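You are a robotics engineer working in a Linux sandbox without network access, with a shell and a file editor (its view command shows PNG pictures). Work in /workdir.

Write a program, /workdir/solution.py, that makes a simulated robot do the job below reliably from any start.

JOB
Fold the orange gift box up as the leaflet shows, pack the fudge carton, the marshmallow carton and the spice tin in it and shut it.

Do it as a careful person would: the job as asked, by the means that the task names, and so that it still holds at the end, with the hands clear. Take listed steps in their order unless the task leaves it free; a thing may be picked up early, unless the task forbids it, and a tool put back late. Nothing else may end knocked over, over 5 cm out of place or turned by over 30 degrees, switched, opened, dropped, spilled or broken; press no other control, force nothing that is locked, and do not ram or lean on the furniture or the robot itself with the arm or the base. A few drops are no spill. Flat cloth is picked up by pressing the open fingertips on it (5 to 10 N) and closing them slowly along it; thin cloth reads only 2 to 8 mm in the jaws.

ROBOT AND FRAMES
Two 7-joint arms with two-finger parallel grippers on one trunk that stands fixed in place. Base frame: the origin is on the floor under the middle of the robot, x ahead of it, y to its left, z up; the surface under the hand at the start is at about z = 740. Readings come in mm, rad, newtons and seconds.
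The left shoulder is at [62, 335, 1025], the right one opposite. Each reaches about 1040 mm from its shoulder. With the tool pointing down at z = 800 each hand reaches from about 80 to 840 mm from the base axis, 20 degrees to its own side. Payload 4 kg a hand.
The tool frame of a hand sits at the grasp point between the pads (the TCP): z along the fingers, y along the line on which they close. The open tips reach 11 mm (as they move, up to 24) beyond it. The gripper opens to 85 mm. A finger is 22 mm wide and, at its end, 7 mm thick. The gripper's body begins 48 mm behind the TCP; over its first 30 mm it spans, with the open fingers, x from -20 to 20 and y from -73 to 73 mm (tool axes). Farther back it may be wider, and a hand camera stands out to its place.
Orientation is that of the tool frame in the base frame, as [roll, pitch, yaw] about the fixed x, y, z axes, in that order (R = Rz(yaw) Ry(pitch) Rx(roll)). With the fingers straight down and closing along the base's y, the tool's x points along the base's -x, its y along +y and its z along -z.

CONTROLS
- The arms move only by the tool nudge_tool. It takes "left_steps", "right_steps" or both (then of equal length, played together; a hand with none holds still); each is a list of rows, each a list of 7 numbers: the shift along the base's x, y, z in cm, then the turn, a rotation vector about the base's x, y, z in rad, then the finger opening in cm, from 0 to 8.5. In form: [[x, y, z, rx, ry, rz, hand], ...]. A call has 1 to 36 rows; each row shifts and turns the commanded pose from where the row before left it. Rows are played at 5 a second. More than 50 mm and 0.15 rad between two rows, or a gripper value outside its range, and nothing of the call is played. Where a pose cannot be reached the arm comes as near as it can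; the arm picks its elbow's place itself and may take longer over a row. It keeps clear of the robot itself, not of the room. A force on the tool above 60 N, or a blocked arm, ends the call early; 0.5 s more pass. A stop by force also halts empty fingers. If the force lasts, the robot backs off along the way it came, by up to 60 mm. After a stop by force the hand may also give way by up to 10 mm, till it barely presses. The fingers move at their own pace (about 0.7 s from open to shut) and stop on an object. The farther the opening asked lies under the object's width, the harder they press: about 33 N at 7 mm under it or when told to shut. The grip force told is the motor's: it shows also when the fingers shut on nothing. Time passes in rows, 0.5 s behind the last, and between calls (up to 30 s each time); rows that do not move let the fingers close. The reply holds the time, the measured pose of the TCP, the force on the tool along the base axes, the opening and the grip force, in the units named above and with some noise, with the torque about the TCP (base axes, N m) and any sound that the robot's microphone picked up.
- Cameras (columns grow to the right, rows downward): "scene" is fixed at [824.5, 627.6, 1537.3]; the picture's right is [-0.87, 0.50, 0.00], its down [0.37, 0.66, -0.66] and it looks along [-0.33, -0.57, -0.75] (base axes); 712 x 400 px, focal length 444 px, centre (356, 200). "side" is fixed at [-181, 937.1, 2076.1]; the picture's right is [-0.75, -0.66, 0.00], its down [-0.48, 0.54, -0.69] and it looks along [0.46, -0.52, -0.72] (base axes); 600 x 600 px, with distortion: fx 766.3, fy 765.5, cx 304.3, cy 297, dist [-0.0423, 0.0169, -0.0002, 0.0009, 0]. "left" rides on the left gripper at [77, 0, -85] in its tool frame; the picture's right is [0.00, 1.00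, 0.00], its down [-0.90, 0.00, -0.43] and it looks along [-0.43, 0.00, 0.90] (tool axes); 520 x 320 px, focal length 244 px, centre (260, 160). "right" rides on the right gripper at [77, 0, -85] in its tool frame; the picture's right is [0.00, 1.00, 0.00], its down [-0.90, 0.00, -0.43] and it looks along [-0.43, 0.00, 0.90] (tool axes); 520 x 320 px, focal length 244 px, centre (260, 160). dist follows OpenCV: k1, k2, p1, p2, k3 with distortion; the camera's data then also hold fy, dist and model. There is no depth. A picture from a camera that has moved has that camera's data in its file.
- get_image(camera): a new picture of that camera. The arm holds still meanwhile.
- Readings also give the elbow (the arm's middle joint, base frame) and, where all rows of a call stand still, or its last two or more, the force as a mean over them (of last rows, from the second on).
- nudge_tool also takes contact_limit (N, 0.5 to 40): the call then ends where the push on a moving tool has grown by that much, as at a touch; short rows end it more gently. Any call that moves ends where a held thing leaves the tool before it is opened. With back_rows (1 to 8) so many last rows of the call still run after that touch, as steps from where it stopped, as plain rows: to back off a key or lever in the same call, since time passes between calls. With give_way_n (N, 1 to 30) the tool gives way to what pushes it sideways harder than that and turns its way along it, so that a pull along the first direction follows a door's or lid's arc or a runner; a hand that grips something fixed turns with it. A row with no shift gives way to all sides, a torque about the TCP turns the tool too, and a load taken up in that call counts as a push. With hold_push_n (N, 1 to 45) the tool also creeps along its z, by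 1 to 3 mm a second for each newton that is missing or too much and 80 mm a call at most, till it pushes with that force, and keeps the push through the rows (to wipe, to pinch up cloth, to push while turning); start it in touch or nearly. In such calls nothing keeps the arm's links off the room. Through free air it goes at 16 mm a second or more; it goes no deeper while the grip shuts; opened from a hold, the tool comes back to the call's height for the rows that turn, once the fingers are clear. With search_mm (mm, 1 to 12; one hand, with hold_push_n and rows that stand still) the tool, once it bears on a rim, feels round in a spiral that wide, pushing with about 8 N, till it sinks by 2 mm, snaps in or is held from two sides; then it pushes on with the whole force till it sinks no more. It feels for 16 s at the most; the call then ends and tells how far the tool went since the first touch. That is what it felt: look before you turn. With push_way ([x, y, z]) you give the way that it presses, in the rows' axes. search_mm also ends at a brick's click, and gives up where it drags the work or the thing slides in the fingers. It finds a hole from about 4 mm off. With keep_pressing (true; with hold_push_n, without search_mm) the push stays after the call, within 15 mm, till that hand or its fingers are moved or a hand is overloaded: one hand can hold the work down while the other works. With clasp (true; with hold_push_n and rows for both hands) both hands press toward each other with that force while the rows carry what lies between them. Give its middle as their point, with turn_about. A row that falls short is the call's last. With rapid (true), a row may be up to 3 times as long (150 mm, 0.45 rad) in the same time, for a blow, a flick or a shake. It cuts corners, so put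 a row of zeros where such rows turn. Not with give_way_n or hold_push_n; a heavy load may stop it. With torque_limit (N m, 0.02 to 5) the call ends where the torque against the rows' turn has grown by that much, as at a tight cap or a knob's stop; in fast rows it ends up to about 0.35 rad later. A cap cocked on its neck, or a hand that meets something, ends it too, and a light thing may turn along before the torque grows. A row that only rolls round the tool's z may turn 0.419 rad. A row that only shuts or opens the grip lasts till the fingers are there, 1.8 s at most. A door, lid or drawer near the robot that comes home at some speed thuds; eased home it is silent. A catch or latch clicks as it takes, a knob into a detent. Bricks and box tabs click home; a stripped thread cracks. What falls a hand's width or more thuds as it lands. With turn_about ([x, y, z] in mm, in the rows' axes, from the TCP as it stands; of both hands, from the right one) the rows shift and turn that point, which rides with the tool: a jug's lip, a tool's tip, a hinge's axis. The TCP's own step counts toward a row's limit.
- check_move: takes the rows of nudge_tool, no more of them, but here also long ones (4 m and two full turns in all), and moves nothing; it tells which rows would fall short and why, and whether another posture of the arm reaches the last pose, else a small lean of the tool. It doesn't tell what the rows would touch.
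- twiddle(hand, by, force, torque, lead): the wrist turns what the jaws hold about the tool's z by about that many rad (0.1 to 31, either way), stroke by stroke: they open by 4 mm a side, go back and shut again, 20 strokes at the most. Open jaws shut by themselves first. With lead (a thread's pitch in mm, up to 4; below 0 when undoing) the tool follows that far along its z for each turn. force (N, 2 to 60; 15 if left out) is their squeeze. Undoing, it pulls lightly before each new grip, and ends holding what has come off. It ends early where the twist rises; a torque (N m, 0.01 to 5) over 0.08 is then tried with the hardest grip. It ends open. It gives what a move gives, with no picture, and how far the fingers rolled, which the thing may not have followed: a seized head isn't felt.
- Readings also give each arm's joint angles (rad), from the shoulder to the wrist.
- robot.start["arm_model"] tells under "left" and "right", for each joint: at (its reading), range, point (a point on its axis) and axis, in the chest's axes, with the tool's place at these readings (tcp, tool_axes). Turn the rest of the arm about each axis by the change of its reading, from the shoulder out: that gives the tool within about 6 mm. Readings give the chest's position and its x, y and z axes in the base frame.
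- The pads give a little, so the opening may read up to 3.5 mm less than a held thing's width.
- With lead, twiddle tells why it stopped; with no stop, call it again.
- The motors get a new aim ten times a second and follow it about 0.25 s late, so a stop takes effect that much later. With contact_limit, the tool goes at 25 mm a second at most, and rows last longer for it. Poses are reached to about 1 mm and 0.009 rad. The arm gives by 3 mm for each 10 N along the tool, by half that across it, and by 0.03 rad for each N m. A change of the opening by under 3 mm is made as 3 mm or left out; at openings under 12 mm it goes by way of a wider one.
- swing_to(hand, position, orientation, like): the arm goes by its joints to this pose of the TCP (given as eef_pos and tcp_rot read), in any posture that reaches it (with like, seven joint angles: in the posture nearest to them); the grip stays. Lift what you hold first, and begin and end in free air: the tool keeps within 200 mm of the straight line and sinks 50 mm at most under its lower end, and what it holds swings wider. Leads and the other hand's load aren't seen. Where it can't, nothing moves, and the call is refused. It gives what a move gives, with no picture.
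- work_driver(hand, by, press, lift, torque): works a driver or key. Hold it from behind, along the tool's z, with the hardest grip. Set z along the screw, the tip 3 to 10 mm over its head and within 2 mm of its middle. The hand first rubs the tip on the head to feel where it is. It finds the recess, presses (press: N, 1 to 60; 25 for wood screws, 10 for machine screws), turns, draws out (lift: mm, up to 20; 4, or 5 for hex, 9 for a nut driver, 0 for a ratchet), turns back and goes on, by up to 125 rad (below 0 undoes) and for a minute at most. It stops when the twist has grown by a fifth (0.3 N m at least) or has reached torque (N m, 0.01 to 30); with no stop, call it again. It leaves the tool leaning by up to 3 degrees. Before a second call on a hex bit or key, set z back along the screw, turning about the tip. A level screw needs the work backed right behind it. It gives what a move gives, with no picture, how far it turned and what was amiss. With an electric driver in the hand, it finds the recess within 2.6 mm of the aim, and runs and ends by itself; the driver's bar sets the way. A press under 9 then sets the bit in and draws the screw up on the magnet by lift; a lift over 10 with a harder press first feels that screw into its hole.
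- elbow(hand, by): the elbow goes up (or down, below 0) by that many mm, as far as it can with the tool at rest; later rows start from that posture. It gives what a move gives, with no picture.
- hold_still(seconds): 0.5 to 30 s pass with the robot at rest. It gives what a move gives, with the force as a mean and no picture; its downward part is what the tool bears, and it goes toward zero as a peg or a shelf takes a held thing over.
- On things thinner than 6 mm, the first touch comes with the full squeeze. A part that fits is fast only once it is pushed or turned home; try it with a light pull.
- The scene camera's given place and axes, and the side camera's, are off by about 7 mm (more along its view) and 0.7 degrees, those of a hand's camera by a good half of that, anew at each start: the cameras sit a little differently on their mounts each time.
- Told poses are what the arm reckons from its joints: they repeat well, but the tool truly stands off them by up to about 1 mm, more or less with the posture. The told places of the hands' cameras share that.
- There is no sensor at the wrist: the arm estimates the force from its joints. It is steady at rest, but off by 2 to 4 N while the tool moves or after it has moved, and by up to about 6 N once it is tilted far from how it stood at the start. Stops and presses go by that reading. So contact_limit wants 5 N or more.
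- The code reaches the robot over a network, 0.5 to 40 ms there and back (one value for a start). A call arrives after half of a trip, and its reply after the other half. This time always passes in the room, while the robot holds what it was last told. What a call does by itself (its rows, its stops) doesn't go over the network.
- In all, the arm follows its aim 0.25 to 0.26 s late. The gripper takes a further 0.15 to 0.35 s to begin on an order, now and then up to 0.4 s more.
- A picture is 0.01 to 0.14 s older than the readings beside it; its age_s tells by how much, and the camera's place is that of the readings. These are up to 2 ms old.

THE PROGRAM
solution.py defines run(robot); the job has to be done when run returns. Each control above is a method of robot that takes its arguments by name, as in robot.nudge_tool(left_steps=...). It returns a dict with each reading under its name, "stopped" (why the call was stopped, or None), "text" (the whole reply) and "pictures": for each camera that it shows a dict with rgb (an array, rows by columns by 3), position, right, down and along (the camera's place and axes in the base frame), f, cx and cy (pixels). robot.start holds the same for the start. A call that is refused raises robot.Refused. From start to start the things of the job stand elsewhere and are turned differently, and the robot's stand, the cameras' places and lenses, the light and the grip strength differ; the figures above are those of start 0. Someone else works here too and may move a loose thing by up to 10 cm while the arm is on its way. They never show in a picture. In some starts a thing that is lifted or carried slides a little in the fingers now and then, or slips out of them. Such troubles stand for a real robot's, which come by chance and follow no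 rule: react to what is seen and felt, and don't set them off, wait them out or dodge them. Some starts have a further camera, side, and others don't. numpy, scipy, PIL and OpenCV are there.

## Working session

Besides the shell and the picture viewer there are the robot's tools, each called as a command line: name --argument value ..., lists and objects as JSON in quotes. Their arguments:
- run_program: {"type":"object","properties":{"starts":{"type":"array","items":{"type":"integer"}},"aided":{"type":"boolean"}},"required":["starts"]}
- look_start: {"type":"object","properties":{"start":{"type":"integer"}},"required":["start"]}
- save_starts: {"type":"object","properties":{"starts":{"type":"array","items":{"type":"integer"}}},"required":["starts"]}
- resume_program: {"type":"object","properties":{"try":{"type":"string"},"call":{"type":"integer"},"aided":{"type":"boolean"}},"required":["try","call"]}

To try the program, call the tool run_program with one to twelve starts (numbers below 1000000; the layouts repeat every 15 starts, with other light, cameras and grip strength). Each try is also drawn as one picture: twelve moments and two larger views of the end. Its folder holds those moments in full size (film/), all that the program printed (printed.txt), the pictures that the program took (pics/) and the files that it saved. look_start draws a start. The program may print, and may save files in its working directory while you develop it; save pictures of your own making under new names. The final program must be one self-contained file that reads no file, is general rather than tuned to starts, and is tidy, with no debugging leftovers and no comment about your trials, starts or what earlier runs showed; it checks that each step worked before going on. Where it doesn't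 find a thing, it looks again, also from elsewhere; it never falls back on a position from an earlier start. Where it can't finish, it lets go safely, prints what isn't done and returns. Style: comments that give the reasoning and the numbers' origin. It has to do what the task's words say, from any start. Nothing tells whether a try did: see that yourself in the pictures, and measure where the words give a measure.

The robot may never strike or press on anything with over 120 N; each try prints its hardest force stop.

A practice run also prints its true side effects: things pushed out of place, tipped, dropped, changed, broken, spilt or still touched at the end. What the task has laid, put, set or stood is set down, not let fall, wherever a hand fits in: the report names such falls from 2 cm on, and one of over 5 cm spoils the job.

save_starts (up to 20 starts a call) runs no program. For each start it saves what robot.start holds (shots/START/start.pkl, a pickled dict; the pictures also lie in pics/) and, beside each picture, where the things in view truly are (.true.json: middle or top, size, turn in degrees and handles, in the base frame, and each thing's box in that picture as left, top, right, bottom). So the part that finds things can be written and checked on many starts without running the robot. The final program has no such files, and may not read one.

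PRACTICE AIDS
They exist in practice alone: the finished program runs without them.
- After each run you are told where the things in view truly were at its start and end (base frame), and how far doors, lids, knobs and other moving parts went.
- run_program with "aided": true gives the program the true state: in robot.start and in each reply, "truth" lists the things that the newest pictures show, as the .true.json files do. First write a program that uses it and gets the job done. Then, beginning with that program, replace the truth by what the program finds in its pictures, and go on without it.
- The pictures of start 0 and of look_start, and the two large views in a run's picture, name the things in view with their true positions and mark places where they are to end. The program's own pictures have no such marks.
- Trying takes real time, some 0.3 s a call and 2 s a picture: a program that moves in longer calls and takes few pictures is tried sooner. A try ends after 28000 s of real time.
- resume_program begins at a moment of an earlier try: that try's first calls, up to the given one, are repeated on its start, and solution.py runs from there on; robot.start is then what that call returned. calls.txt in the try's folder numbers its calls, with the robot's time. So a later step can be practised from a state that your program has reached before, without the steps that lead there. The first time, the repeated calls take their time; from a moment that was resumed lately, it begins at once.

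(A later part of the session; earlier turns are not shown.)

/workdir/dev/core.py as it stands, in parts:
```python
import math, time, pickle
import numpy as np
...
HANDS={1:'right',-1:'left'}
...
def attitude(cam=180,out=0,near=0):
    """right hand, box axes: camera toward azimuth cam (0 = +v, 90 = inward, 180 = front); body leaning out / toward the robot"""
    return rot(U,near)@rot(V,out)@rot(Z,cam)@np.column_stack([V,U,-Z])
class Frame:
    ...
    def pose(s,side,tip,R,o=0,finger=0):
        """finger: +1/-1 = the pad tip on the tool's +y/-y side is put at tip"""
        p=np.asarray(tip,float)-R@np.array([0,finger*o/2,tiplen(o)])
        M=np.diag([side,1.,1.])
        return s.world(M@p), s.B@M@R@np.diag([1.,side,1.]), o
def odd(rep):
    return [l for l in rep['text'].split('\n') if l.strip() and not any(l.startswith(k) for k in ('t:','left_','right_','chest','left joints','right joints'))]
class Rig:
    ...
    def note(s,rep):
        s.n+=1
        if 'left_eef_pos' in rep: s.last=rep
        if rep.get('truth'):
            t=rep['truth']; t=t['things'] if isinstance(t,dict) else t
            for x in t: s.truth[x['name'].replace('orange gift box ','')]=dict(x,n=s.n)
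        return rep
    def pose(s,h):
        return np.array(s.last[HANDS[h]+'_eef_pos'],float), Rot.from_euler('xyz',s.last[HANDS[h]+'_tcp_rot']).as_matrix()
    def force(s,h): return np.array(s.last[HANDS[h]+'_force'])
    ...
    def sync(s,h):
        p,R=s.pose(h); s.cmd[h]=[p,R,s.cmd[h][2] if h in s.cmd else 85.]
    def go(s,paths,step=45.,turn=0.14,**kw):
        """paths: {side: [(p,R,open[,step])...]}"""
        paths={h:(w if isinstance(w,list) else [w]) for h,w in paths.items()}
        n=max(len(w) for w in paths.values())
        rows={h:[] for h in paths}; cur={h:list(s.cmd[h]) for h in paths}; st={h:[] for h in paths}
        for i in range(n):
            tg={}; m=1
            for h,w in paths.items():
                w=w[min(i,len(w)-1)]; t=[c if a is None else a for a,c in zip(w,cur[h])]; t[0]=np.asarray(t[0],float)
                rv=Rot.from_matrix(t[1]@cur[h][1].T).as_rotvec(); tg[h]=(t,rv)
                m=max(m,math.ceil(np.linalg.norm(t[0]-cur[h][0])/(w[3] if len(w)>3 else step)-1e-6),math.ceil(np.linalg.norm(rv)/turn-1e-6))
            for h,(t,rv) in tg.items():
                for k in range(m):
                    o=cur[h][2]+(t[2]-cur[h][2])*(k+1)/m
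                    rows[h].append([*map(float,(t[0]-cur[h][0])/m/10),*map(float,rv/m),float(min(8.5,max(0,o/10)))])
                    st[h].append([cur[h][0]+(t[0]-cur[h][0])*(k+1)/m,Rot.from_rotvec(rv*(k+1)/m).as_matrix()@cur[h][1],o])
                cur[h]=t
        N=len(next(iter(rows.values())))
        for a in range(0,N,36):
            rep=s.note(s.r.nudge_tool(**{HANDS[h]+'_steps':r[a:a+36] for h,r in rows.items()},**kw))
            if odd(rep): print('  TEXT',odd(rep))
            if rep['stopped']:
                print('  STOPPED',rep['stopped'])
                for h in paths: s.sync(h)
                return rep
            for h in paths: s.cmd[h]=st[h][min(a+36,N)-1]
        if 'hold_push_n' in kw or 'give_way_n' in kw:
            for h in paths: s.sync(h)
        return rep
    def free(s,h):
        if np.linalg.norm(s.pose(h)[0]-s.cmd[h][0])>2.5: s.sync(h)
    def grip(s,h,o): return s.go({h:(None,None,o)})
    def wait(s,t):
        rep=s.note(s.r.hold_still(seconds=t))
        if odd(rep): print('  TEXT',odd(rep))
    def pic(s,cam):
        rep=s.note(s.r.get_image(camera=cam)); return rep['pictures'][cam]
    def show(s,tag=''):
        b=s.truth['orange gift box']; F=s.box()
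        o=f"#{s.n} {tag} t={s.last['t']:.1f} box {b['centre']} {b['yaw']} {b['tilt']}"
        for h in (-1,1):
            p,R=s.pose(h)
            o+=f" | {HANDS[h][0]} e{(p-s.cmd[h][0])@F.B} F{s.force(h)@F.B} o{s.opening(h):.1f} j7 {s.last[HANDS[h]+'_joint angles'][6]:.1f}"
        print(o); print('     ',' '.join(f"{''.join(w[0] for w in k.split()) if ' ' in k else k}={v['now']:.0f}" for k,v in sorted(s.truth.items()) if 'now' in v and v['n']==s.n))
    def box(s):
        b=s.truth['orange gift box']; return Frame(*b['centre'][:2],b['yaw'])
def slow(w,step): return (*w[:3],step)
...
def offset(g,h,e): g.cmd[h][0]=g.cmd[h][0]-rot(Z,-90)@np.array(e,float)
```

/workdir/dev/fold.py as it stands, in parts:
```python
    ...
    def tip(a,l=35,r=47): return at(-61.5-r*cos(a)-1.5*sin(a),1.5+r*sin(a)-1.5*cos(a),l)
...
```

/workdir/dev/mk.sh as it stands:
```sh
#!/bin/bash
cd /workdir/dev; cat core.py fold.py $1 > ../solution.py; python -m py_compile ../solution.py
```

resume_program --try "runs/020_start4" --call 96 --aided true

```text
start 4: the program ran to its end; ended at 182 s after 17 calls; force stops 0; side effects: gift box right front ear is still touched; gift box right back ear is still touched; gift box left side is still touched; gift box left inner is still touched; gift box right dust is still touched; picture: runs/022_start4/film.png
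truly, at the start (base frame, mm): orange gift box middle [591.0, -22.0, 741.0], turned -95.0 degrees; fudge carton middle [772.0, 188.0, 755.0], turned 84.0 degrees; orange gift box inside top [595.0, -22.0, 743.0], turned -95.0 degrees; marshmallow carton middle [680.0, 263.0, 756.0], turned -137.0 degrees; spice tin middle [566.0, -516.0, 756.0], turned 52.0 degrees; orange gift box right inner wall middle [576.0, -213.0, 741.0], turned to 0.0 degrees (shut 90.0, open 0.0); orange gift box right front ear middle [492.0, -136.0, 741.0], turned to -0.0 degrees (shut 90.0, open 0.0); orange gift box right wall top middle [578.0, -181.0, 741.0], turned to 0.0 degrees (shut 90.0, open 0.0); orange gift box right outer wall middle [581.0, -149.0, 741.0], turned to 0.0 degrees (shut 90.0, open 0.0); orange gift box right back ear middle [670.0, -151.0, 741.0], turned to 0.0 degrees (shut 90.0, open 0.0); orange gift box left front ear middle [512.0, 107.0, 741.0], turned to -0.0 degrees (shut 90.0, open 0.0); orange gift box front wall middle [501.0, -14.0, 741.0], turned to 0.0 degrees (shut 90.0, open 0.0); orange gift box left inner wall middle [607.0, 169.0, 741.0], turned to 0.0 degrees (shut 90.0, open 0.0); orange gift box left wall top middle [604.0, 138.0, 741.0], turned to 0.0 degrees (shut 90.0, open 0.0); orange gift box left outer wall middle [602.0, 105.0, 741.0], turned to 0.0 degrees (shut 90.0, open 0.0); orange gift box back wall middle [682.0, -29.0, 741.0], turned to -0.0 degrees (shut 90.0, open 0.0)
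truly, at the end (base frame, mm): orange gift box middle [462.0, -27.0, 741.0], turned -90.0 degrees; fudge carton middle [772.0, 188.0, 755.0], turned 84.0 degrees; orange gift box inside top [466.0, -27.0, 743.0], turned -90.0 degrees; marshmallow carton middle [680.0, 263.0, 756.0], turned -137.0 degrees; spice tin middle [566.0, -516.0, 756.0], turned 52.0 degrees; orange gift box left wall top middle [462.0, 72.0, 802.0], turned to 35.7 degrees (shut 90.0, open 0.0); orange gift box left outer wall middle [462.0, 73.0, 771.0], turned to 88.2 degrees (shut 90.0, open 0.0); orange gift box left inner wall middle [462.0, 49.0, 785.0], turned to 100.9 degrees (shut 90.0, open 0.0); orange gift box right back ear middle [496.0, -127.0, 768.0], turned to 78.0 degrees (shut 90.0, open 0.0); orange gift box right front ear middle [429.0, -126.0, 768.0], turned to 79.7 degrees (shut 90.0, open 0.0); orange gift box right outer wall middle [463.0, -154.0, 742.0], turned to 0.9 degrees (shut 90.0, open 0.0); orange gift box right lid wing middle [526.0, -135.0, 861.0], turned to 2.0 degrees (shut 90.0, open 0.0); orange gift box right wall top middle [463.0, -186.0, 742.0], turned to 0.2 degrees (shut 90.0, open 0.0); orange gift box left lid wing middle [527.0, 82.0, 861.0], turned to -1.4 degrees (shut 90.0, open 0.0); orange gift box right inner wall middle [463.0, -218.0, 743.0], turned to -0.0 degrees (shut 90.0, open 0.0); orange gift box back wall middle [523.0, -26.0, 771.0], turned to 91.7 degrees (shut 90.0, open 0.0)
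truly, parts that move: orange gift box right inner wall turns from 90 (shut) to 0 (open) degrees: 0 at the start, 0 to 0 on the way, -0 at the end; orange gift box right front ear turns from 90 (shut) to 0 (open) degrees: -0 at the start, -0 to 79.8 on the way, 79.7 at the end; orange gift box right wall top turns from 90 (shut) to 0 (open) degrees: 0 at the start, 0 to 0.2 on the way, 0.2 at the end; orange gift box right outer wall turns from 90 (shut) to 0 (open) degrees: 0 at the start, 0 to 1 on the way, 0.9 at the end; orange gift box right back ear turns from 90 (shut) to 0 (open) degrees: 0 at the start, 0 to 78.3 on the way, 78 at the end; orange gift box left front ear turns from 90 (shut) to 0 (open) degrees: -0 at the start, -0 to -0 on the way, -0 at the end; orange gift box front wall turns from 90 (shut) to 0 (open) degrees: 0 at the start, 0 to 91.6 on the way, 91.6 at the end; orange gift box left inner wall turns from 90 (shut) to 0 (open) degrees: 0 at the start, 0 to 120.9 on the way, 100.9 at the end
#1 resumed t=170.8 box [462.0, -26.0, 742.0] -90.0 0 | l e[0.6 0.1 0.9] F[0.3 0.1 2.7] o30.0 j7 1.9 | r e[-1.   1.5 10.5] F[-0.3  0.  16. ] o13.5 j7 0.8
      fw=92 liw=116 llw=-2 low=90 lwt=49 rbe=77 rfe=78 riw=-0 rlw=2 row=0 rwt=0
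#3 unrolled t=173.6 box [462.0, -26.0, 743.0] -90.0 1 | l e[0.9 0.5 0.8] F[-3.   1.6  1.5] o50.0 j7 2.4 | r e[-1.4  1.6 10. ] F[-0.1 -0.9 15.8] o13.5 j7 0.8
      bw=92 liw=96 llw=-2 low=88 lwt=40 rbe=78 rfe=79 riw=-0 rlw=2 row=1 rwt=0
#5 near hinge t=174.5 box [462.0, -26.0, 743.0] -90.0 1 | l e[ 0.3 -0.3  0.7] F[-1.8 -0.4  0.8] o42.0 j7 2.6 | r e[-1.3  1.8  9.8] F[ 0.6 -1.1 16. ] o13.5 j7 0.8
      bw=92 liw=95 llw=-2 low=87 lwt=39 rbe=78 rfe=79 riw=-0 rlw=2 row=1 rwt=0
#7 z 76 t=176.5 box [462.0, -26.0, 743.0] -90.0 1 | l e[0.6 0.5 1.4] F[-3.5  1.6  2.6] o36.0 j7 2.5 | r e[-1.3  1.8  9.8] F[ 0.2 -0.8 15.4] o13.5 j7 0.8
      bw=92 liw=93 llw=-2 low=87 lwt=38 rbe=78 rfe=79 riw=-0 rlw=2 row=1 rwt=0
#9 z 70 t=177.8 box [462.0, -26.0, 742.0] -90.0 1 | l e[0.6 0.1 1.5] F[-4.6  0.5  4.2] o32.5 j7 2.5 | r e[-1.8  1.6  9.8] F[-0.5 -1.  15.8] o13.5 j7 0.8
      bw=92 liw=93 llw=-2 low=87 lwt=36 rbe=78 rfe=80 riw=-0 rlw=2 row=1 rwt=0
#11 z 65 t=179.0 box [462.0, -26.0, 742.0] -90.0 0 | l e[ 0.1 -0.3  1. ] F[-5.  -0.2  4.6] o29.5 j7 2.4 | r e[-2.4  1.1  9.8] F[-1.4 -1.4 16.3] o13.5 j7 0.8
      bw=92 liw=92 llw=-2 low=87 lwt=35 rbe=78 rfe=80 riw=-0 rlw=2 row=1 rwt=0
#13 z 60 t=179.7 box [462.0, -27.0, 742.0] -90.0 0 | l e[ 1.2 -0.6  1.4] F[-3.6 -0.9  4.5] o29.2 j7 2.4 | r e[-2.1  1.1  9.8] F[-1.3 -1.3 16.1] o13.5 j7 0.8
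      bw=92 liw=92 llw=-1 low=88 lwt=35 rbe=78 rfe=80 riw=-0 rlw=2 row=1 rwt=0
#15 z 55 t=181.0 box [462.0, -27.0, 742.0] -90.0 0 | l e[ 1.2 -0.4  1.8] F[-4.  -1.1  4.5] o26.5 j7 2.3 | r e[-1.9  1.2  9.8] F[-0.1 -1.1 16.6] o13.5 j7 0.8
      bw=92 liw=93 llw=-1 low=88 lwt=35 rbe=78 rfe=80 riw=-0 rlw=2 row=1 rwt=0
#17 z 50 t=182.2 box [462.0, -27.0, 741.0] -90.0 0 | l e[ 1.4 -0.1  2.4] F[-3.5  0.4  6.5] o24.0 j7 2.3 | r e[-2.   1.2  9.8] F[-0.6 -0.6 16.5] o13.5 j7 0.8
      bw=92 liw=101 llw=-1 low=88 lwt=36 rbe=78 rfe=80 riw=-0 rlw=2 row=1 rwt=0
```

```bash
cd /workdir; sed -n 70,80p runs/020_start4/calls.txt; cat > dev/m3.py <<'E'
def run(robot):
    g=Rig(robot); box=Frame(462,-26,-90); offset(g,-1,(.5,1,.7)); offset(g,1,(-.7,1.6,10.3)); g.pic('left'); g.show('resumed')
    def S(t): g.pic('left'); g.show(t)
    h=-1
    def P(tip,out,o,v=0): return box.pose(h,(tip[0],v,tip[1]),attitude(180,out),o,inner)
    inner=1 if attitude(180)[0,1]<0 else -1
    def two(a,b):
        d=np.subtract(a,b); return P(a,math.degrees(math.atan2(d[1],-d[0])),float(np.hypot(*d)))
    g.go({h:[two((76,68),(101,38)),two((86,70),(101,38))]}); S('near hinge')
    for z in (64,59,54,49,44):
        g.go({h:[two((86,z),(101,z-32))]}); S('z %d'%z)
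        if np.linalg.norm(g.force(h))>35: break
    g.wait(2)
    g.go({h:[two((82,56),(101,28)),two((74,52),(100,30)),two((70,47),(100,32))]}); S('side d')
    g.go({h:[two((72,39),(100,32)),two((78,32),(100,28))]}); S('side e')
    g.go({h:[two((86,25),(100,25))]}); S('side f')
    g.go({h:[box.pose(h,(95,0,20),attitude(180),0)]}); S('side g')
    g.grip(h,30); S('30')
E
dev/mk.sh m3.py
```

```text
70 156.2 s get_image
71 159.9 s nudge_tool
72 162.1 s nudge_tool
73 162.1 s get_image
74 162.1 s get_image
75 162.9 s nudge_tool
76 162.9 s get_image
77 163.0 s get_image
78 163.0 s get_image
79 164.4 s nudge_tool
80 164.4 s get_image
```

resume_program --try "runs/020_start4" --call 78 --aided true

```text
start 4: the program ran to its end; ended at 179 s after 24 calls; force stops 0; side effects: gift box right front ear is still touched; gift box right back ear is still touched; gift box left inner is still touched; gift box right dust is still touched; picture: runs/023_start4/film.png
truly, at the start (base frame, mm): orange gift box middle [591.0, -22.0, 741.0], turned -95.0 degrees; fudge carton middle [772.0, 188.0, 755.0], turned 84.0 degrees; orange gift box inside top [595.0, -22.0, 743.0], turned -95.0 degrees; marshmallow carton middle [680.0, 263.0, 756.0], turned -137.0 degrees; spice tin middle [566.0, -516.0, 756.0], turned 52.0 degrees; orange gift box right inner wall middle [576.0, -213.0, 741.0], turned to 0.0 degrees (shut 90.0, open 0.0); orange gift box right front ear middle [492.0, -136.0, 741.0], turned to -0.0 degrees (shut 90.0, open 0.0); orange gift box right wall top middle [578.0, -181.0, 741.0], turned to 0.0 degrees (shut 90.0, open 0.0); orange gift box right outer wall middle [581.0, -149.0, 741.0], turned to 0.0 degrees (shut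 90.0, open 0.0); orange gift box right back ear middle [670.0, -151.0, 741.0], turned to 0.0 degrees (shut 90.0, open 0.0); orange gift box left front ear middle [512.0, 107.0, 741.0], turned to -0.0 degrees (shut 90.0, open 0.0); orange gift box front wall middle [501.0, -14.0, 741.0], turned to 0.0 degrees (shut 90.0, open 0.0); orange gift box left inner wall middle [607.0, 169.0, 741.0], turned to 0.0 degrees (shut 90.0, open 0.0); orange gift box left wall top middle [604.0, 138.0, 741.0], turned to 0.0 degrees (shut 90.0, open 0.0); orange gift box left outer wall middle [602.0, 105.0, 741.0], turned to 0.0 degrees (shut 90.0, open 0.0); orange gift box back wall middle [682.0, -29.0, 741.0], turned to -0.0 degrees (shut 90.0, open 0.0)
truly, at the end (base frame, mm): orange gift box middle [463.0, -26.0, 741.0], turned -90.0 degrees; fudge carton middle [772.0, 188.0, 755.0], turned 84.0 degrees; orange gift box inside top [467.0, -26.0, 743.0], turned -90.0 degrees; marshmallow carton middle [680.0, 263.0, 756.0], turned -137.0 degrees; spice tin middle [566.0, -516.0, 756.0], turned 52.0 degrees; orange gift box left wall top middle [463.0, 71.0, 801.0], turned to 63.9 degrees (shut 90.0, open 0.0); orange gift box left inner wall middle [463.0, 57.0, 776.0], turned to 94.7 degrees (shut 90.0, open 0.0); orange gift box left outer wall middle [463.0, 74.0, 771.0], turned to 88.2 degrees (shut 90.0, open 0.0); orange gift box left front ear middle [429.0, 70.0, 769.0], turned to 89.5 degrees (shut 90.0, open 0.0); orange gift box right back ear middle [498.0, -127.0, 770.0], turned to 76.5 degrees (shut 90.0, open 0.0); orange gift box right front ear middle [429.0, -126.0, 769.0], turned to 78.4 degrees (shut 90.0, open 0.0); orange gift box right outer wall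 middle [463.0, -153.0, 742.0], turned to 0.2 degrees (shut 90.0, open 0.0); orange gift box right lid wing middle [528.0, -134.0, 861.0], turned to 4.8 degrees (shut 90.0, open 0.0); orange gift box right wall top middle [463.0, -185.0, 742.0], turned to 0.2 degrees (shut 90.0, open 0.0); orange gift box left lid wing middle [530.0, 83.0, 861.0], turned to -1.4 degrees (shut 90.0, open 0.0); orange gift box right inner wall middle [463.0, -217.0, 742.0], turned to -0.0 degrees (shut 90.0, open 0.0)
truly, parts that move: orange gift box right inner wall turns from 90 (shut) to 0 (open) degrees: 0 at the start, 0 to 0 on the way, -0 at the end; orange gift box right front ear turns from 90 (shut) to 0 (open) degrees: -0 at the start, -0 to 78.6 on the way, 78.4 at the end; orange gift box right wall top turns from 90 (shut) to 0 (open) degrees: 0 at the start, 0 to 0.2 on the way, 0.2 at the end; orange gift box right outer wall turns from 90 (shut) to 0 (open) degrees: 0 at the start, 0 to 0.7 on the way, 0.2 at the end; orange gift box right back ear turns from 90 (shut) to 0 (open) degrees: 0 at the start, 0 to 77 on the way, 76.5 at the end; orange gift box left front ear turns from 90 (shut) to 0 (open) degrees: -0 at the start, -0 to 106.2 on the way, 89.5 at the end; orange gift box front wall turns from 90 (shut) to 0 (open) degrees: 0 at the start, 0 to 70.4 on the way, 70.4 at the end; orange gift box left inner wall turns from 90 (shut) to 0 (open) degrees: 0 at the start, 0 to 112.5 on the way, 94.7 at the end
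9  9.8] o36.0 j7 2.6 | r e[-0.8  1.6 10. ] F[ 0.3 -0.4 16. ] o13.5 j7 0.8
      lbe=90 lfe=90 liw=50 llw=-2 low=86 lwt=37 rbe=77 rfe=78 rlw=1 row=0 rwt=0
#7 z 59 t=166.1 box [462.0, -26.0, 741.0] -90.0 0 | l e[-0.5  0.2  4.3] F[-4.8 -2.1 11.8] o37.5 j7 2.6 | r e[-0.8  1.6 10. ] F[ 0.4 -0.2 15.8] o13.5 j7 0.8
      lbe=90 lfe=90 liw=60 llw=-2 low=84 lwt=44 rbe=77 rfe=78 rlw=1 row=0 rwt=0
#9 z 54 t=167.6 box [462.0, -26.0, 741.0] -90.0 0 | l e[-0.3  0.   5.7] F[-4.9 -1.8 16. ] o38.8 j7 2.7 | r e[-0.8  1.7 10.2] F[ 0.4  0.3 16.3] o13.5 j7 0.8
      lbe=89 lfe=89 liw=72 llw=-2 low=84 lwt=47 rbe=77 rfe=78 rlw=1 row=0 rwt=0
#11 z 49 t=169.0 box [462.0, -26.0, 741.0] -90.0 0 | l e[-0.9  0.2  8.4] F[-6.3 -4.  21.9] o39.5 j7 2.7 | r e[-0.8  1.7 10.4] F[ 0.4  0.2 16.6] o13.5 j7 0.8
      lbe=89 lfe=89 liw=58 llw=-2 low=83 lwt=68 rbe=77 rfe=78 rlw=1 row=0 rwt=0
#13 z 44 t=169.7 box [462.0, -26.0, 741.0] -90.0 0 | l e[-0.7  0.2 12.8] F[-6.9 -3.2 29.8] o40.5 j7 2.7 | r e[-0.8  1.7 10.4] F[ 0.4  0.2 16.4] o13.5 j7 0.8
      lbe=89 lfe=89 liw=56 llw=-2 low=83 lwt=69 rbe=77 rfe=78 rlw=1 row=0 rwt=0
  TEXT ['stopped in row 5 (left hand): the held thing left the tool; the commanded pose is now the measured one']
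  STOPPED stopped in row 5 (left hand): the held thing left the tool; the commanded pose is now the measured one
#16 side d t=174.3 box [462.0, -27.0, 741.0] -90.0 0 | l e[0. 0. 0.] F[-1.1  0.5  3. ] o34.0 j7 2.2 | r e[-0.8  1.9 12.4] F[0.4 0.1 2.7] o12.0 j7 0.8
      lbe=89 lfe=89 liw=66 llw=-2 low=84 lwt=62 rbe=77 rfe=78 rlw=4 row=0 rwt=0
#18 side e t=175.7 box [462.0, -27.0, 741.0] -90.0 0 | l e[-0.1 -0.1 -0.4] F[ 0.5 -1.7  4.5] o22.5 j7 1.9 | r e[-1.   2.  12.5] F[-0.1  0.1  3.4] o12.0 j7 0.8
      lbe=89 lfe=89 liw=83 llw=-2 low=88 lwt=74 rbe=77 rfe=78 rlw=4 row=0 rwt=0
#20 side f t=176.7 box [463.0, -25.0, 741.0] -90.0 0 | l e[0.  0.8 1.7] F[-2.3 -1.8  5.8] o14.8 j7 1.9 | r e[-1.3  2.  12.7] F[-0.2  0.2  3.3] o12.0 j7 0.8
      lbe=90 lfe=90 liw=96 llw=-2 low=89 lwt=75 rbe=76 rfe=78 rlw=5 row=0 rwt=0
#22 side g t=177.4 box [463.0, -26.0, 741.0] -90.0 0 | l e[0.6 0.9 7.4] F[-2.3 -2.5 17.5] o9.2 j7 1.9 | r e[-1.1  1.9 12.7] F[-0.2  0.3  3.8] o12.0 j7 0.8
      lbe=90 lfe=90 liw=112 llw=-1 low=90 lwt=68 rbe=77 rfe=79 rlw=5 row=0 rwt=0
#24 30 t=179.1 box [463.0, -26.0, 741.0] -90.0 0 | l e[1.5 1.3 7.8] F[-2.  -0.5  2.5] o30.5 j7 1.9 | r e[-1.4  1.9 12.8] F[-0.8  0.3  4. ] o12.0 j7 0.8
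      lbe=89 lfe=90 liw=95 llw=-1 low=88 lwt=64 rbe=76 rfe=78 rlw=5 row=0 rwt=0
```

```bash
cd /workdir; python - <<'E'
s=open('dev/core.py').read()
a=s.index("        N=len(next(iter(rows.values())))"); b=s.index("    def free(s,h)")
s=s[:a]+'''        todo=[{h:st[h][k] for h in paths} for k in range(len(st[next(iter(paths))]))]
        held={h:list(s.cmd[h]) for h in HANDS if h not in paths}
        while todo:
            part=todo[:36]; args={}
            for h in part[0]:
                c=s.cmd[h]; args[HANDS[h]+'_steps']=r=[]
                for w in part:
                    w=w[h]; d=(w[0]-c[0]); rv=Rot.from_matrix(w[1]@c[1].T).as_rotvec()
                    d=d/max(1,np.linalg.norm(d)/49.5); rv=rv/max(1,np.linalg.norm(rv)/.149)
                    r.append([*map(float,d/10),*map(float,rv),float(min(8.5,max(0,w[2]/10)))]); c=[c[0]+d,Rot.from_rotvec(rv).as_matrix()@c[1],w[2]]
                s.cmd[h]=c
            rep=s.note(s.r.nudge_tool(**args,**kw))
            if odd(rep): print('  TEXT',odd(rep))
            if rep['stopped']:
                for h in HANDS: s.sync(h)
                if 'left the tool' not in rep['stopped']: return rep
                k=int(re.search(r'row (\\d+)',rep['stopped']).group(1))
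                todo=[{**w,**held} for w in todo[k-1:]]
            else: todo=todo[36:]
        if 'hold_push_n' in kw or 'give_way_n' in kw:
            for h in paths: s.sync(h)
        return rep
'''+s[b:]
s=s.replace("import math, time, pickle","import math, time, pickle, re")
open('dev/core.py','w').write(s)
E
cat > dev/m3.py <<'E'
def run(robot):
    g=Rig(robot); box=Frame(462,-26,-90); offset(g,-1,(.5,1,.7)); offset(g,1,(-.7,1.6,10.3)); g.pic('left'); g.show('resumed')
    def S(t): g.pic('left'); g.show(t)
    h=-1
    def P(tip,out,o,v=0): return box.pose(h,(tip[0],v,tip[1]),attitude(180,out),o,inner)
    inner=1 if attitude(180)[0,1]<0 else -1
    def two(a,b):
        d=np.subtract(a,b); return P(a,math.degrees(math.atan2(d[1],-d[0])),float(np.hypot(*d)))
    g.go({h:[two((76,68),(100,43)),two((84,70),(99,46))]}); S('near hinge')
    for z in (62,56,50,45):
        g.go({h:[two((84,z),(97,z-22))]}); S('z %d'%z)
        if np.linalg.norm(g.force(h))>35: break
    g.wait(2)
    g.go({h:[two((80,54),(99,32)),two((74,50),(100,32)),two((72,44),(100,32))]}); S('side d')
    g.go({h:[two((74,36),(100,30)),two((78,28),(100,26))]}); S('side e')
    g.go({h:[two((84,18),(100,18))]}); S('side f')
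    g.go({h:[box.pose(h,(95,0,12),attitude(180),11)]}); S('side g')
    g.go({h:[box.pose(h,(95,0,8),attitude(180,-6),11)]}); S('side h')
    g.grip(h,0); S('0')
    g.grip(h,30); S('30')
E
dev/mk.sh m3.py
```

```text
(no output)
```

resume_program --try "runs/020_start4" --call 78 --aided true

```text
start 4: the program ran to its end; ended at 181 s after 27 calls; force stops 0; side effects: gift box right front ear is still touched; gift box right back ear is still touched; gift box left inner is still touched; gift box right dust is still touched; picture: runs/024_start4/film.png
truly, at the start (base frame, mm): orange gift box middle [591.0, -22.0, 741.0], turned -95.0 degrees; fudge carton middle [772.0, 188.0, 755.0], turned 84.0 degrees; orange gift box inside top [595.0, -22.0, 743.0], turned -95.0 degrees; marshmallow carton middle [680.0, 263.0, 756.0], turned -137.0 degrees; spice tin middle [566.0, -516.0, 756.0], turned 52.0 degrees; orange gift box right inner wall middle [576.0, -213.0, 741.0], turned to 0.0 degrees (shut 90.0, open 0.0); orange gift box right front ear middle [492.0, -136.0, 741.0], turned to -0.0 degrees (shut 90.0, open 0.0); orange gift box right wall top middle [578.0, -181.0, 741.0], turned to 0.0 degrees (shut 90.0, open 0.0); orange gift box right outer wall middle [581.0, -149.0, 741.0], turned to 0.0 degrees (shut 90.0, open 0.0); orange gift box right back ear middle [670.0, -151.0, 741.0], turned to 0.0 degrees (shut 90.0, open 0.0); orange gift box left front ear middle [512.0, 107.0, 741.0], turned to -0.0 degrees (shut 90.0, open 0.0); orange gift box front wall middle [501.0, -14.0, 741.0], turned to 0.0 degrees (shut 90.0, open 0.0); orange gift box left inner wall middle [607.0, 169.0, 741.0], turned to 0.0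 degrees (shut 90.0, open 0.0); orange gift box left wall top middle [604.0, 138.0, 741.0], turned to 0.0 degrees (shut 90.0, open 0.0); orange gift box left outer wall middle [602.0, 105.0, 741.0], turned to 0.0 degrees (shut 90.0, open 0.0); orange gift box back wall middle [682.0, -29.0, 741.0], turned to -0.0 degrees (shut 90.0, open 0.0)
truly, at the end (base frame, mm): orange gift box middle [463.0, -26.0, 743.0], turned -90.0 degrees; fudge carton middle [772.0, 188.0, 755.0], turned 84.0 degrees; orange gift box inside top [467.0, -26.0, 744.0], turned -90.0 degrees; marshmallow carton middle [680.0, 263.0, 756.0], turned -137.0 degrees; spice tin middle [566.0, -516.0, 756.0], turned 52.0 degrees; orange gift box left outer wall middle [463.0, 72.0, 773.0], turned to 89.9 degrees (shut 90.0, open 0.0); orange gift box left inner wall middle [463.0, 60.0, 778.0], turned to 116.4 degrees (shut 90.0, open 0.0); orange gift box left wall top middle [463.0, 69.0, 804.0], turned to 51.1 degrees (shut 90.0, open 0.0); orange gift box left front ear middle [429.0, 68.0, 771.0], turned to 89.6 degrees (shut 90.0, open 0.0); orange gift box right back ear middle [496.0, -128.0, 768.0], turned to 77.6 degrees (shut 90.0, open 0.0); orange gift box right front ear middle [428.0, -127.0, 768.0], turned to 79.0 degrees (shut 90.0, open 0.0); orange gift box right outer wall middle [462.0, -154.0, 742.0], turned to 1.1 degrees (shut 90.0, open 0.0); orange gift box right wall top middle [462.0, -186.0, 742.0], turned to 0.2 degrees (shut 90.0, open 0.0); orange gift box right lid wing middle [527.0, -136.0, 860.0], turned to 1.7 degrees (shut 90.0, open 0.0); orange gift box right inner wall middle [462.0, -218.0, 742.0], turned to -0.0 degrees (shut 90.0, open 0.0); orange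 gift box left lid wing middle [529.0, 81.0, 863.0], turned to -1.4 degrees (shut 90.0, open 0.0)
truly, parts that move: orange gift box right inner wall turns from 90 (shut) to 0 (open) degrees: 0 at the start, 0 to 0 on the way, -0 at the end; orange gift box right front ear turns from 90 (shut) to 0 (open) degrees: -0 at the start, -0 to 79.5 on the way, 79 at the end; orange gift box right wall top turns from 90 (shut) to 0 (open) degrees: 0 at the start, 0 to 0.2 on the way, 0.2 at the end; orange gift box right outer wall turns from 90 (shut) to 0 (open) degrees: 0 at the start, 0 to 1.1 on the way, 1.1 at the end; orange gift box right back ear turns from 90 (shut) to 0 (open) degrees: 0 at the start, 0 to 78.1 on the way, 77.6 at the end; orange gift box left front ear turns from 90 (shut) to 0 (open) degrees: -0 at the start, -0 to 90.1 on the way, 89.6 at the end; orange gift box front wall turns from 90 (shut) to 0 (open) degrees: 0 at the start, 0 to 91.6 on the way, 91.5 at the end; orange gift box left inner wall turns from 90 (shut) to 0 (open) degrees: 0 at the start, 0 to 123.8 on the way, 116.4 at the end
riw=-0 rlw=2 row=0 rwt=0
#7 z 56 t=166.3 box [462.0, -26.0, 741.0] -90.0 0 | l e[-0.9  0.5  8.9] F[-5.1 -3.5 19.8] o28.8 j7 2.5 | r e[-1.4  1.5  9.8] F[ 0.2  0.3 15.5] o13.5 j7 0.8
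      bw=92 liw=57 llw=-3 low=90 lwt=32 rbe=77 rfe=78 riw=-0 rlw=2 row=0 rwt=0
#9 z 50 t=167.1 box [462.0, -26.0, 741.0] -90.0 0 | l e[-0.9  0.5 10.7] F[-5.7 -1.9 23.4] o31.2 j7 2.5 | r e[-1.5  1.4  9.9] F[ 0.4 -0.1 15.9] o13.5 j7 0.8
      bw=92 liw=81 llw=-2 low=90 lwt=37 rbe=77 rfe=79 riw=-0 rlw=2 row=0 rwt=0
#11 z 45 t=167.8 box [462.0, -26.0, 741.0] -90.0 0 | l e[-0.6  0.6 14.2] F[-7.6 -3.1 31.1] o32.5 j7 2.6 | r e[-1.5  1.3 10. ] F[ 0.3  0.1 15.9] o13.5 j7 0.8
      bw=92 liw=81 llw=-2 low=90 lwt=42 rbe=78 rfe=79 riw=-0 rlw=2 row=0 rwt=0
  TEXT ['stopped in row 6 (left hand): the held thing left the tool; the commanded pose is now the measured one']
#15 side d t=173.5 box [462.0, -27.0, 741.0] -90.0 0 | l e[0.6 1.4 1.4] F[0.4 1.9 5. ] o30.8 j7 2.1 | r e[-2.   1.9 10.1] F[ 0.3 -0.  20.4] o13.5 j7 0.8
      lfe=90 liw=86 llw=-2 low=90 lwt=46 rbe=78 rfe=79 riw=-0 rlw=3 row=0 rwt=0
#17 side e t=174.8 box [462.0, -27.0, 741.0] -90.0 0 | l e[ 0.4  0.2 -0.4] F[ 1.4 -0.8  3.2] o22.5 j7 1.9 | r e[-2.1  3.2  9.3] F[-0.1  0.  20.6] o13.5 j7 0.8
      lfe=90 liw=111 llw=-2 low=90 lwt=49 rbe=78 rfe=80 riw=-0 rlw=2 row=0 rwt=0
#19 side f t=176.1 box [462.0, -26.0, 741.0] -90.0 0 | l e[ 0.1  0.4 -0.4] F[ 0.3 -2.1  3. ] o16.5 j7 1.9 | r e[-2.1  3.2  9.1] F[ 0.1  0.2 20.1] o13.5 j7 0.8
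      fw=92 liw=120 llw=-1 low=90 lwt=51 rbe=78 rfe=80 riw=-0 rlw=2 row=0 rwt=0
#21 side g t=177.3 box [462.0, -26.0, 741.0] -90.0 0 | l e[2.2 0.4 0.4] F[ 2.3 -1.7  4.1] o11.5 j7 1.9 | r e[-2.   3.2  9. ] F[ 0.3  0.1 19.9] o13.5 j7 0.8
      lfe=90 liw=124 llw=-1 low=90 lwt=52 rbe=78 rfe=79 riw=-0 rlw=2 row=0 rwt=0
#23 side h t=178.1 box [462.0, -26.0, 741.0] -90.0 0 | l e[-0.   0.9  3.6] F[-1.4 -2.1 10.5] o13.5 j7 1.9 | r e[-2.1  3.   9. ] F[ 0.5 -0.1 20. ] o13.5 j7 0.8
      fw=92 liw=123 llw=-1 low=90 lwt=55 rbe=78 rfe=80 riw=-0 rlw=2 row=0 rwt=0
#25 0 t=179.2 box [463.0, -26.0, 741.0] -90.0 0 | l e[-0.7  0.8  3.1] F[-2.1 -2.3  7.4] o12.0 j7 1.9 | r e[-2.1  2.9  8.9] F[ 0.4  0.2 19.3] o13.5 j7 0.8
      bw=92 liw=122 llw=-1 low=90 lwt=57 rbe=78 rfe=80 riw=-0 rlw=2 row=0 rwt=0
#27 30 t=181.4 box [463.0, -26.0, 743.0] -90.0 1 | l e[-0.3  1.   4.4] F[0.5 0.3 0.6] o30.5 j7 1.9 | r e[-1.4  3.9  8.1] F[ 1.5  1.8 18. ] o13.5 j7 0.8
      lfe=90 liw=116 llw=-1 low=90 lwt=51 rbe=78 rfe=79 riw=-0 rlw=2 row=1 rwt=0
```

```bash
cd /workdir; head -12 runs/024_start4/printed.txt
```

```text
#1 resumed t=163.0 box [462.0, -26.0, 741.0] -90.0 0 | l e[0.5 1.  0.7] F[-0.9  2.3  3.2] o41.5 j7 2.1 | r e[-0.7  1.6 10.3] F[ 0.2  0.1 15.6] o13.5 j7 0.8
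      bw=92 liw=55 llw=-2 low=90 lwt=42 rbe=76 rfe=78 riw=-0 rlw=2 row=0 rwt=0
#3 near hinge t=164.4 box [462.0, -26.0, 742.0] -90.0 0 | l e[ 0.4 -0.   1. ] F[-1.9  0.   2.9] o28.0 j7 2.5 | r e[-1.1  1.6  9.7] F[ 0.7 -0.1 15.9] o13.5 j7 0.8
      bw=92 liw=38 llw=-3 low=90 lwt=31 rbe=77 rfe=78 riw=-0 rlw=2 row=0 rwt=0
#5 z 62 t=165.6 box [462.0, -26.0, 741.0] -90.0 0 | l e[-0.7  0.6  5.1] F[-4.5 -2.  11.1] o26.5 j7 2.5 | r e[-1.4  1.6  9.7] F[ 0.4  0.1 15.4] o13.5 j7 0.8
      bw=92 liw=48 llw=-4 low=90 lwt=32 rbe=77 rfe=78 riw=-0 rlw=2 row=0 rwt=0
#7 z 56 t=166.3 box [462.0, -26.0, 741.0] -90.0 0 | l e[-0.9  0.5  8.9] F[-5.1 -3.5 19.8] o28.8 j7 2.5 | r e[-1.4  1.5  9.8] F[ 0.2  0.3 15.5] o13.5 j7 0.8
      bw=92 liw=57 llw=-3 low=90 lwt=32 rbe=77 rfe=78 riw=-0 rlw=2 row=0 rwt=0
#9 z 50 t=167.1 box [462.0, -26.0, 741.0] -90.0 0 | l e[-0.9  0.5 10.7] F[-5.7 -1.9 23.4] o31.2 j7 2.5 | r e[-1.5  1.4  9.9] F[ 0.4 -0.1 15.9] o13.5 j7 0.8
      bw=92 liw=81 llw=-2 low=90 lwt=37 rbe=77 rfe=79 riw=-0 rlw=2 row=0 rwt=0
#11 z 45 t=167.8 box [462.0, -26.0, 741.0] -90.0 0 | l e[-0.6  0.6 14.2] F[-7.6 -3.1 31.1] o32.5 j7 2.6 | r e[-1.5  1.3 10. ] F[ 0.3  0.1 15.9] o13.5 j7 0.8
      bw=92 liw=81 llw=-2 low=90 lwt=42 rbe=78 rfe=79 riw=-0 rlw=2 row=0 rwt=0
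```

```bash
cd /workdir; sed -n 94,102p runs/023_start4/calls.txt; cat > dev/m3.py <<'E'
def run(robot):
    g=Rig(robot); box=Frame(463,-25,-90); offset(g,-1,(0,.8,1.7)); g.pic('left'); g.show('resumed')
    def S(t): g.pic('left'); g.show(t)
    h=-1
    g.go({1:box.pose(1,(102,0,31),attitude(90),12)}); S('R press')
    g.go({h:[box.pose(h,(94,0,12),attitude(180),14)]}); S('low 14')
    g.go({h:[box.pose(h,(94,0,12),attitude(180),11)]}); S('low 11')
    g.go({h:[box.pose(h,(94,0,12),attitude(180),15)]}); 
    g.go({h:[slow(box.pose(h,(94,18,12),attitude(180),15),5)]}); S('moved')
    g.go({h:[box.pose(h,(94,18,12),attitude(180),11)]}); S('11')
    g.go({1:[box.pose(1,(102,0,50),attitude(90),52),box.pose(1,(110,0,110),attitude(90),30)]}); g.free(1); S('R up')
    R=attitude(180,55)
    g.go({1:[box.pose(1,(60,-20,110),R),box.pose(1,(-50,-28,85),R),box.pose(1,(-96,-28,76),R)]}); S('R near'); g.pic('right')
    for z in (68,63,58,53,48):
        g.go({1:slow(box.pose(1,(-96,-28,z),R),3)}); S('R press %d'%z)
    g.pic('right')
    g.grip(-1,0); S('pinch')
    g.go({1:[box.pose(1,(-93,-28,80),R),box.pose(1,(0,-20,110),R)]}); S('R off')
    g.grip(-1,30); S('released'); g.pic('right')
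E
dev/mk.sh m3.py
```

```text
94 174.3 s get_image
95 175.7 s nudge_tool
96 175.7 s get_image
97 176.7 s nudge_tool
98 176.7 s get_image
99 177.4 s nudge_tool
100 177.4 s get_image
101 179.1 s nudge_tool
102 179.1 s get_image
```

resume_program --try "runs/023_start4" --call 98 --aided true

```text
start 4: the program ran to its end; ended at 200 s after 36 calls; force stops 0; side effects: none; picture: runs/025_start4/film.png
truly, at the start (base frame, mm): orange gift box middle [591.0, -22.0, 741.0], turned -95.0 degrees; fudge carton middle [772.0, 188.0, 755.0], turned 84.0 degrees; orange gift box inside top [595.0, -22.0, 743.0], turned -95.0 degrees; marshmallow carton middle [680.0, 263.0, 756.0], turned -137.0 degrees; spice tin middle [566.0, -516.0, 756.0], turned 52.0 degrees; orange gift box right inner wall middle [576.0, -213.0, 741.0], turned to 0.0 degrees (shut 90.0, open 0.0); orange gift box right front ear middle [492.0, -136.0, 741.0], turned to -0.0 degrees (shut 90.0, open 0.0); orange gift box right wall top middle [578.0, -181.0, 741.0], turned to 0.0 degrees (shut 90.0, open 0.0); orange gift box right outer wall middle [581.0, -149.0, 741.0], turned to 0.0 degrees (shut 90.0, open 0.0); orange gift box right back ear middle [670.0, -151.0, 741.0], turned to 0.0 degrees (shut 90.0, open 0.0); orange gift box left front ear middle [512.0, 107.0, 741.0], turned to -0.0 degrees (shut 90.0, open 0.0); orange gift box front wall middle [501.0, -14.0, 741.0], turned to 0.0 degrees (shut 90.0, open 0.0); orange gift box left inner wall middle [607.0, 169.0, 741.0], turned to 0.0 degrees (shut 90.0, open 0.0); orange gift box left wall top middle [604.0, 138.0, 741.0], turned to 0.0 degrees (shut 90.0, open 0.0); orange gift box left outer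 wall middle [602.0, 105.0, 741.0], turned to 0.0 degrees (shut 90.0, open 0.0); orange gift box back wall middle [682.0, -29.0, 741.0], turned to -0.0 degrees (shut 90.0, open 0.0)
truly, at the end (base frame, mm): orange gift box middle [469.0, -26.0, 741.0], turned -90.0 degrees; fudge carton middle [772.0, 188.0, 755.0], turned 84.0 degrees; orange gift box inside top [473.0, -26.0, 743.0], turned -90.0 degrees; marshmallow carton middle [680.0, 263.0, 756.0], turned -137.0 degrees; spice tin middle [566.0, -516.0, 756.0], turned 52.0 degrees; orange gift box left inner wall middle [469.0, 65.0, 771.0], turned to 88.2 degrees (shut 90.0, open 0.0); orange gift box left outer wall middle [469.0, 73.0, 771.0], turned to 89.5 degrees (shut 90.0, open 0.0); orange gift box left wall top middle [469.0, 69.0, 799.0], turned to 91.1 degrees (shut 90.0, open 0.0); orange gift box left front ear middle [434.0, 69.0, 770.0], turned to 89.5 degrees (shut 90.0, open 0.0); orange gift box lid middle [536.0, -26.0, 859.0], turned to -1.0 degrees (shut 90.0, open 0.0); orange gift box front wall middle [406.0, -26.0, 770.0], turned to 87.6 degrees (shut 90.0, open 0.0); orange gift box left lid wing middle [537.0, 82.0, 861.0], turned to -1.4 degrees (shut 90.0, open 0.0); orange gift box back wall middle [531.0, -26.0, 771.0], turned to 87.6 degrees (shut 90.0, open 0.0); orange gift box right front ear middle [432.0, -128.0, 770.0], turned to 74.3 degrees (shut 90.0, open 0.0); orange gift box right lid wing middle [533.0, -135.0, 861.0], turned to 6.7 degrees (shut 90.0, open 0.0); orange gift box tuck flap middle [541.0, -26.0, 944.0], turned to -0.0 degrees (shut 90.0, open 0.0)
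truly, parts that move: orange gift box right inner wall turns from 90 (shut) to 0 (open) degrees: 0 at the start, 0 to 0 on the way, -0 at the end; orange gift box right front ear turns from 90 (shut) to 0 (open) degrees: -0 at the start, -0 to 79.7 on the way, 74.3 at the end; orange gift box right wall top turns from 90 (shut) to 0 (open) degrees: 0 at the start, 0 to 0.2 on the way, 0.2 at the end; orange gift box right outer wall turns from 90 (shut) to 0 (open) degrees: 0 at the start, 0 to 0.7 on the way, 0.6 at the end; orange gift box right back ear turns from 90 (shut) to 0 (open) degrees: 0 at the start, 0 to 77.8 on the way, 73.5 at the end; orange gift box left front ear turns from 90 (shut) to 0 (open) degrees: -0 at the start, -0 to 89.7 on the way, 89.5 at the end; orange gift box front wall turns from 90 (shut) to 0 (open) degrees: 0 at the start, 0 to 91.5 on the way, 87.6 at the end; orange gift box left inner wall turns from 90 (shut) to 0 (open) degrees: 0 at the start, 0 to 114.2 on the way, 88.2 at the end
.8
      bw=92 lfe=90 liw=114 llw=-1 low=90 lwt=66 rbe=77 rfe=78 rlw=3 row=1 rwt=0
#15 R up t=186.4 box [468.0, -26.0, 742.0] -90.0 0 | l e[ 0.6 -0.3 -0.1] F[-1.5 -0.9  1.7] o9.5 j7 1.9 | r e[ 0.4 -0.  -1.9] F[-0.7  1.6 -1.4] o30.5 j7 0.9
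      bw=86 fw=86 lfe=90 liw=114 llw=-1 low=90 lwt=66 rbe=74 rfe=74 rlw=7 row=1
#17 R near t=190.5 box [469.0, -26.0, 742.0] -90.0 0 | l e[ 0.2 -0.2 -0.1] F[-0.7  0.4  1.2] o9.2 j7 1.9 | r e[ 0.6  0.1 -2.4] F[-2.6  3.2 -1.9] o0.0 j7 2.2
      bw=86 fw=86 lfe=90 liw=114 llw=-1 low=90 lwt=66 lid=-1 rbe=74 rfe=74 tf=-0
#20 R press 68 t=191.7 box [469.0, -26.0, 742.0] -90.0 0 | l e[ 0.2 -0.3 -1.2] F[-0.3  0.   1.9] o9.2 j7 1.9 | r e[ 0.3  0.8 -0.9] F[-2.2  3.1  3.1] o0.0 j7 2.2
      bw=86 fw=86 lfe=90 liw=114 llw=-1 low=90 lwt=66 lid=-1 rbe=74 rfe=74 tf=-0
#22 R press 63 t=192.6 box [469.0, -26.0, 742.0] -90.0 1 | l e[ 0.1 -0.3 -1.1] F[-0.7 -0.1  1.8] o9.2 j7 1.9 | r e[-0.7  0.7  3. ] F[-1.6  1.2 11. ] o0.0 j7 2.2
      bw=86 fw=86 lfe=90 liw=112 llw=-1 low=90 lwt=68 lid=-1 rbe=74 rfe=74 tf=-0
#24 R press 58 t=193.5 box [468.0, -26.0, 742.0] -90.0 1 | l e[-0.  -0.2 -1.1] F[-1.3  0.3  1.8] o9.5 j7 1.9 | r e[-0.9  0.9  6.3] F[-0.4  1.3 16.4] o0.0 j7 2.2
      bw=86 fw=86 lfe=90 liw=102 llw=-1 low=90 lwt=79 lid=-1 rbe=74 rfe=74 tf=-0
  TEXT ['heard: click, click']
#26 R press 53 t=194.5 box [468.0, -25.0, 742.0] -90.0 1 | l e[-0.1 -0.1 -1.1] F[-1.7  0.9  1.9] o9.5 j7 1.9 | r e[-0.9  0.8 10.3] F[ 0.1  1.  23.7] o0.0 j7 2.2
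      bw=87 fw=87 lfe=90 liw=99 llw=-1 low=90 lwt=81 lid=-1 rbe=74 rfe=74 tf=-0
#28 R press 48 t=195.4 box [468.0, -25.0, 743.0] -90.0 1 | l e[-0.2 -0.1 -1.1] F[-2.5  1.4  1.9] o9.5 j7 1.9 | r e[-1.2  1.  14.2] F[ 1.5 -0.3 29.2] o0.0 j7 2.2
      bw=88 fw=88 lfe=90 liw=90 llw=-1 low=90 lwt=90 lid=-1 rbe=74 rfe=74 tf=-0
#31 pinch t=196.6 box [468.0, -25.0, 743.0] -91.0 1 | l e[-0.3  0.1 -1.1] F[-3.8  1.   1.3] o9.2 j7 1.9 | r e[-1.1  1.1 13.9] F[ 1.8 -0.4 29.3] o0.0 j7 2.2
      bw=88 fw=88 lfe=90 liw=88 llw=-1 low=90 lwt=93 lid=-1 rbe=74 rfe=74 tf=-0
#33 R off t=197.9 box [469.0, -26.0, 742.0] -90.0 1 | l e[ 0.7  0.2 -0.2] F[0.4 0.6 1.5] o9.2 j7 1.9 | r e[ 0.6  0.7 -2.6] F[-2.8  2.3 -1.6] o0.0 j7 2.3
      bw=88 fw=88 lfe=90 liw=88 llw=-1 low=90 lwt=92 lid=-1 rfe=74 rlw=7 tf=-0
#35 released t=200.0 box [469.0, -26.0, 741.0] -90.0 0 | l e[ 0.9 -0.8  0.9] F[0.3 0.7 0.9] o30.0 j7 1.9 | r e[ 0.1  0.6 -2.9] F[-3.   2.2 -1.4] o0.0 j7 2.3
      bw=88 fw=88 lfe=90 liw=88 llw=-1 low=90 lwt=91 lid=-1 rfe=74 rlw=7 tf=-0
```

```bash
cd /workdir; head -24 runs/025_start4/printed.txt
```

```text
#1 resumed t=176.7 box [463.0, -25.0, 741.0] -90.0 0 | l e[0.  0.8 1.7] F[-2.3 -1.8  5.8] o14.8 j7 1.9 | r e[0. 0. 0.] F[-0.2  0.3  3.4] o12.0 j7 0.8
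      lfe=90 liw=96 llw=-2 low=90 lwt=74 rbe=76 rfe=78 riw=-0 rlw=5 row=0 rwt=0
  TEXT ['stopped in row 1 (left hand): the held thing left the tool; the commanded pose is now the measured one']
#4 R press t=178.8 box [463.0, -25.0, 742.0] -90.0 0 | l e[-0.2  0.1 -0.3] F[-3.4 -0.3  2.5] o14.8 j7 1.9 | r e[-1.9  2.  10.2] F[ 0.5 -1.  23.2] o12.5 j7 0.8
      fw=92 liw=104 llw=-1 low=89 lwt=67 rbe=78 rfe=79 riw=-0 rlw=3 row=0 rwt=0
#6 low 14 t=179.6 box [463.0, -25.0, 741.0] -90.0 0 | l e[ 1.9 -0.   1.4] F[-2.3 -1.6  5.8] o14.8 j7 1.9 | r e[-2.2  1.7  9.9] F[-0.  -1.4 23.4] o13.5 j7 0.8
      fw=92 liw=107 llw=-1 low=90 lwt=67 rbe=78 rfe=80 riw=-0 rlw=2 row=0 rwt=0
#8 low 11 t=181.0 box [463.0, -25.0, 742.0] -90.0 0 | l e[ 0.3 -0.2  0.5] F[-2.7 -0.1  3.1] o11.2 j7 1.9 | r e[-2.2  1.8  9.9] F[-0.  -1.5 23.6] o13.5 j7 0.8
      fw=92 liw=111 llw=-1 low=90 lwt=67 rbe=78 rfe=80 riw=-0 rlw=2 row=0 rwt=0
#11 moved t=183.6 box [466.0, -24.0, 742.0] -91.0 0 | l e[ 1.1 -0.7  0.3] F[ 0.1 -2.9  0.7] o15.2 j7 1.9 | r e[-1.8  3.3  8.7] F[-0.1  0.3 20.9] o13.5 j7 0.8
      bw=92 lfe=90 liw=108 llw=-1 low=90 lwt=66 rbe=77 rfe=78 rlw=2 row=1 rwt=0
#13 11 t=184.7 box [466.0, -24.0, 742.0] -91.0 0 | l e[-1.2 -0.  -0. ] F[-2.  -2.4  2.2] o9.5 j7 1.9 | r e[-1.8  3.3  8.6] F[-0.1  0.4 20.7] o13.5 j7 0.8
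      bw=92 lfe=90 liw=114 llw=-1 low=90 lwt=66 rbe=77 rfe=78 rlw=3 row=1 rwt=0
#15 R up t=186.4 box [468.0, -26.0, 742.0] -90.0 0 | l e[ 0.6 -0.3 -0.1] F[-1.5 -0.9  1.7] o9.5 j7 1.9 | r e[ 0.4 -0.  -1.9] F[-0.7  1.6 -1.4] o30.5 j7 0.9
      bw=86 fw=86 lfe=90 liw=114 llw=-1 low=90 lwt=66 rbe=74 rfe=74 rlw=7 row=1
#17 R near t=190.5 box [469.0, -26.0, 742.0] -90.0 0 | l e[ 0.2 -0.2 -0.1] F[-0.7  0.4  1.2] o9.2 j7 1.9 | r e[ 0.6  0.1 -2.4] F[-2.6  3.2 -1.9] o0.0 j7 2.2
      bw=86 fw=86 lfe=90 liw=114 llw=-1 low=90 lwt=66 lid=-1 rbe=74 rfe=74 tf=-0
#20 R press 68 t=191.7 box [469.0, -26.0, 742.0] -90.0 0 | l e[ 0.2 -0.3 -1.2] F[-0.3  0.   1.9] o9.2 j7 1.9 | r e[ 0.3  0.8 -0.9] F[-2.2  3.1  3.1] o0.0 j7 2.2
      bw=86 fw=86 lfe=90 liw=114 llw=-1 low=90 lwt=66 lid=-1 rbe=74 rfe=74 tf=-0
#22 R press 63 t=192.6 box [469.0, -26.0, 742.0] -90.0 1 | l e[ 0.1 -0.3 -1.1] F[-0.7 -0.1  1.8] o9.2 j7 1.9 | r e[-0.7  0.7  3. ] F[-1.6  1.2 11. ] o0.0 j7 2.2
      bw=86 fw=86 lfe=90 liw=112 llw=-1 low=90 lwt=68 lid=-1 rbe=74 rfe=74 tf=-0
#24 R press 58 t=193.5 box [468.0, -26.0, 742.0] -90.0 1 | l e[-0.  -0.2 -1.1] F[-1.3  0.3  1.8] o9.5 j7 1.9 | r e[-0.9  0.9  6.3] F[-0.4  1.3 16.4] o0.0 j7 2.2
      bw=86 fw=86 lfe=90 liw=102 llw=-1 low=90 lwt=79 lid=-1 rbe=74 rfe=74 tf=-0
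  TEXT ['heard: click, click']
```

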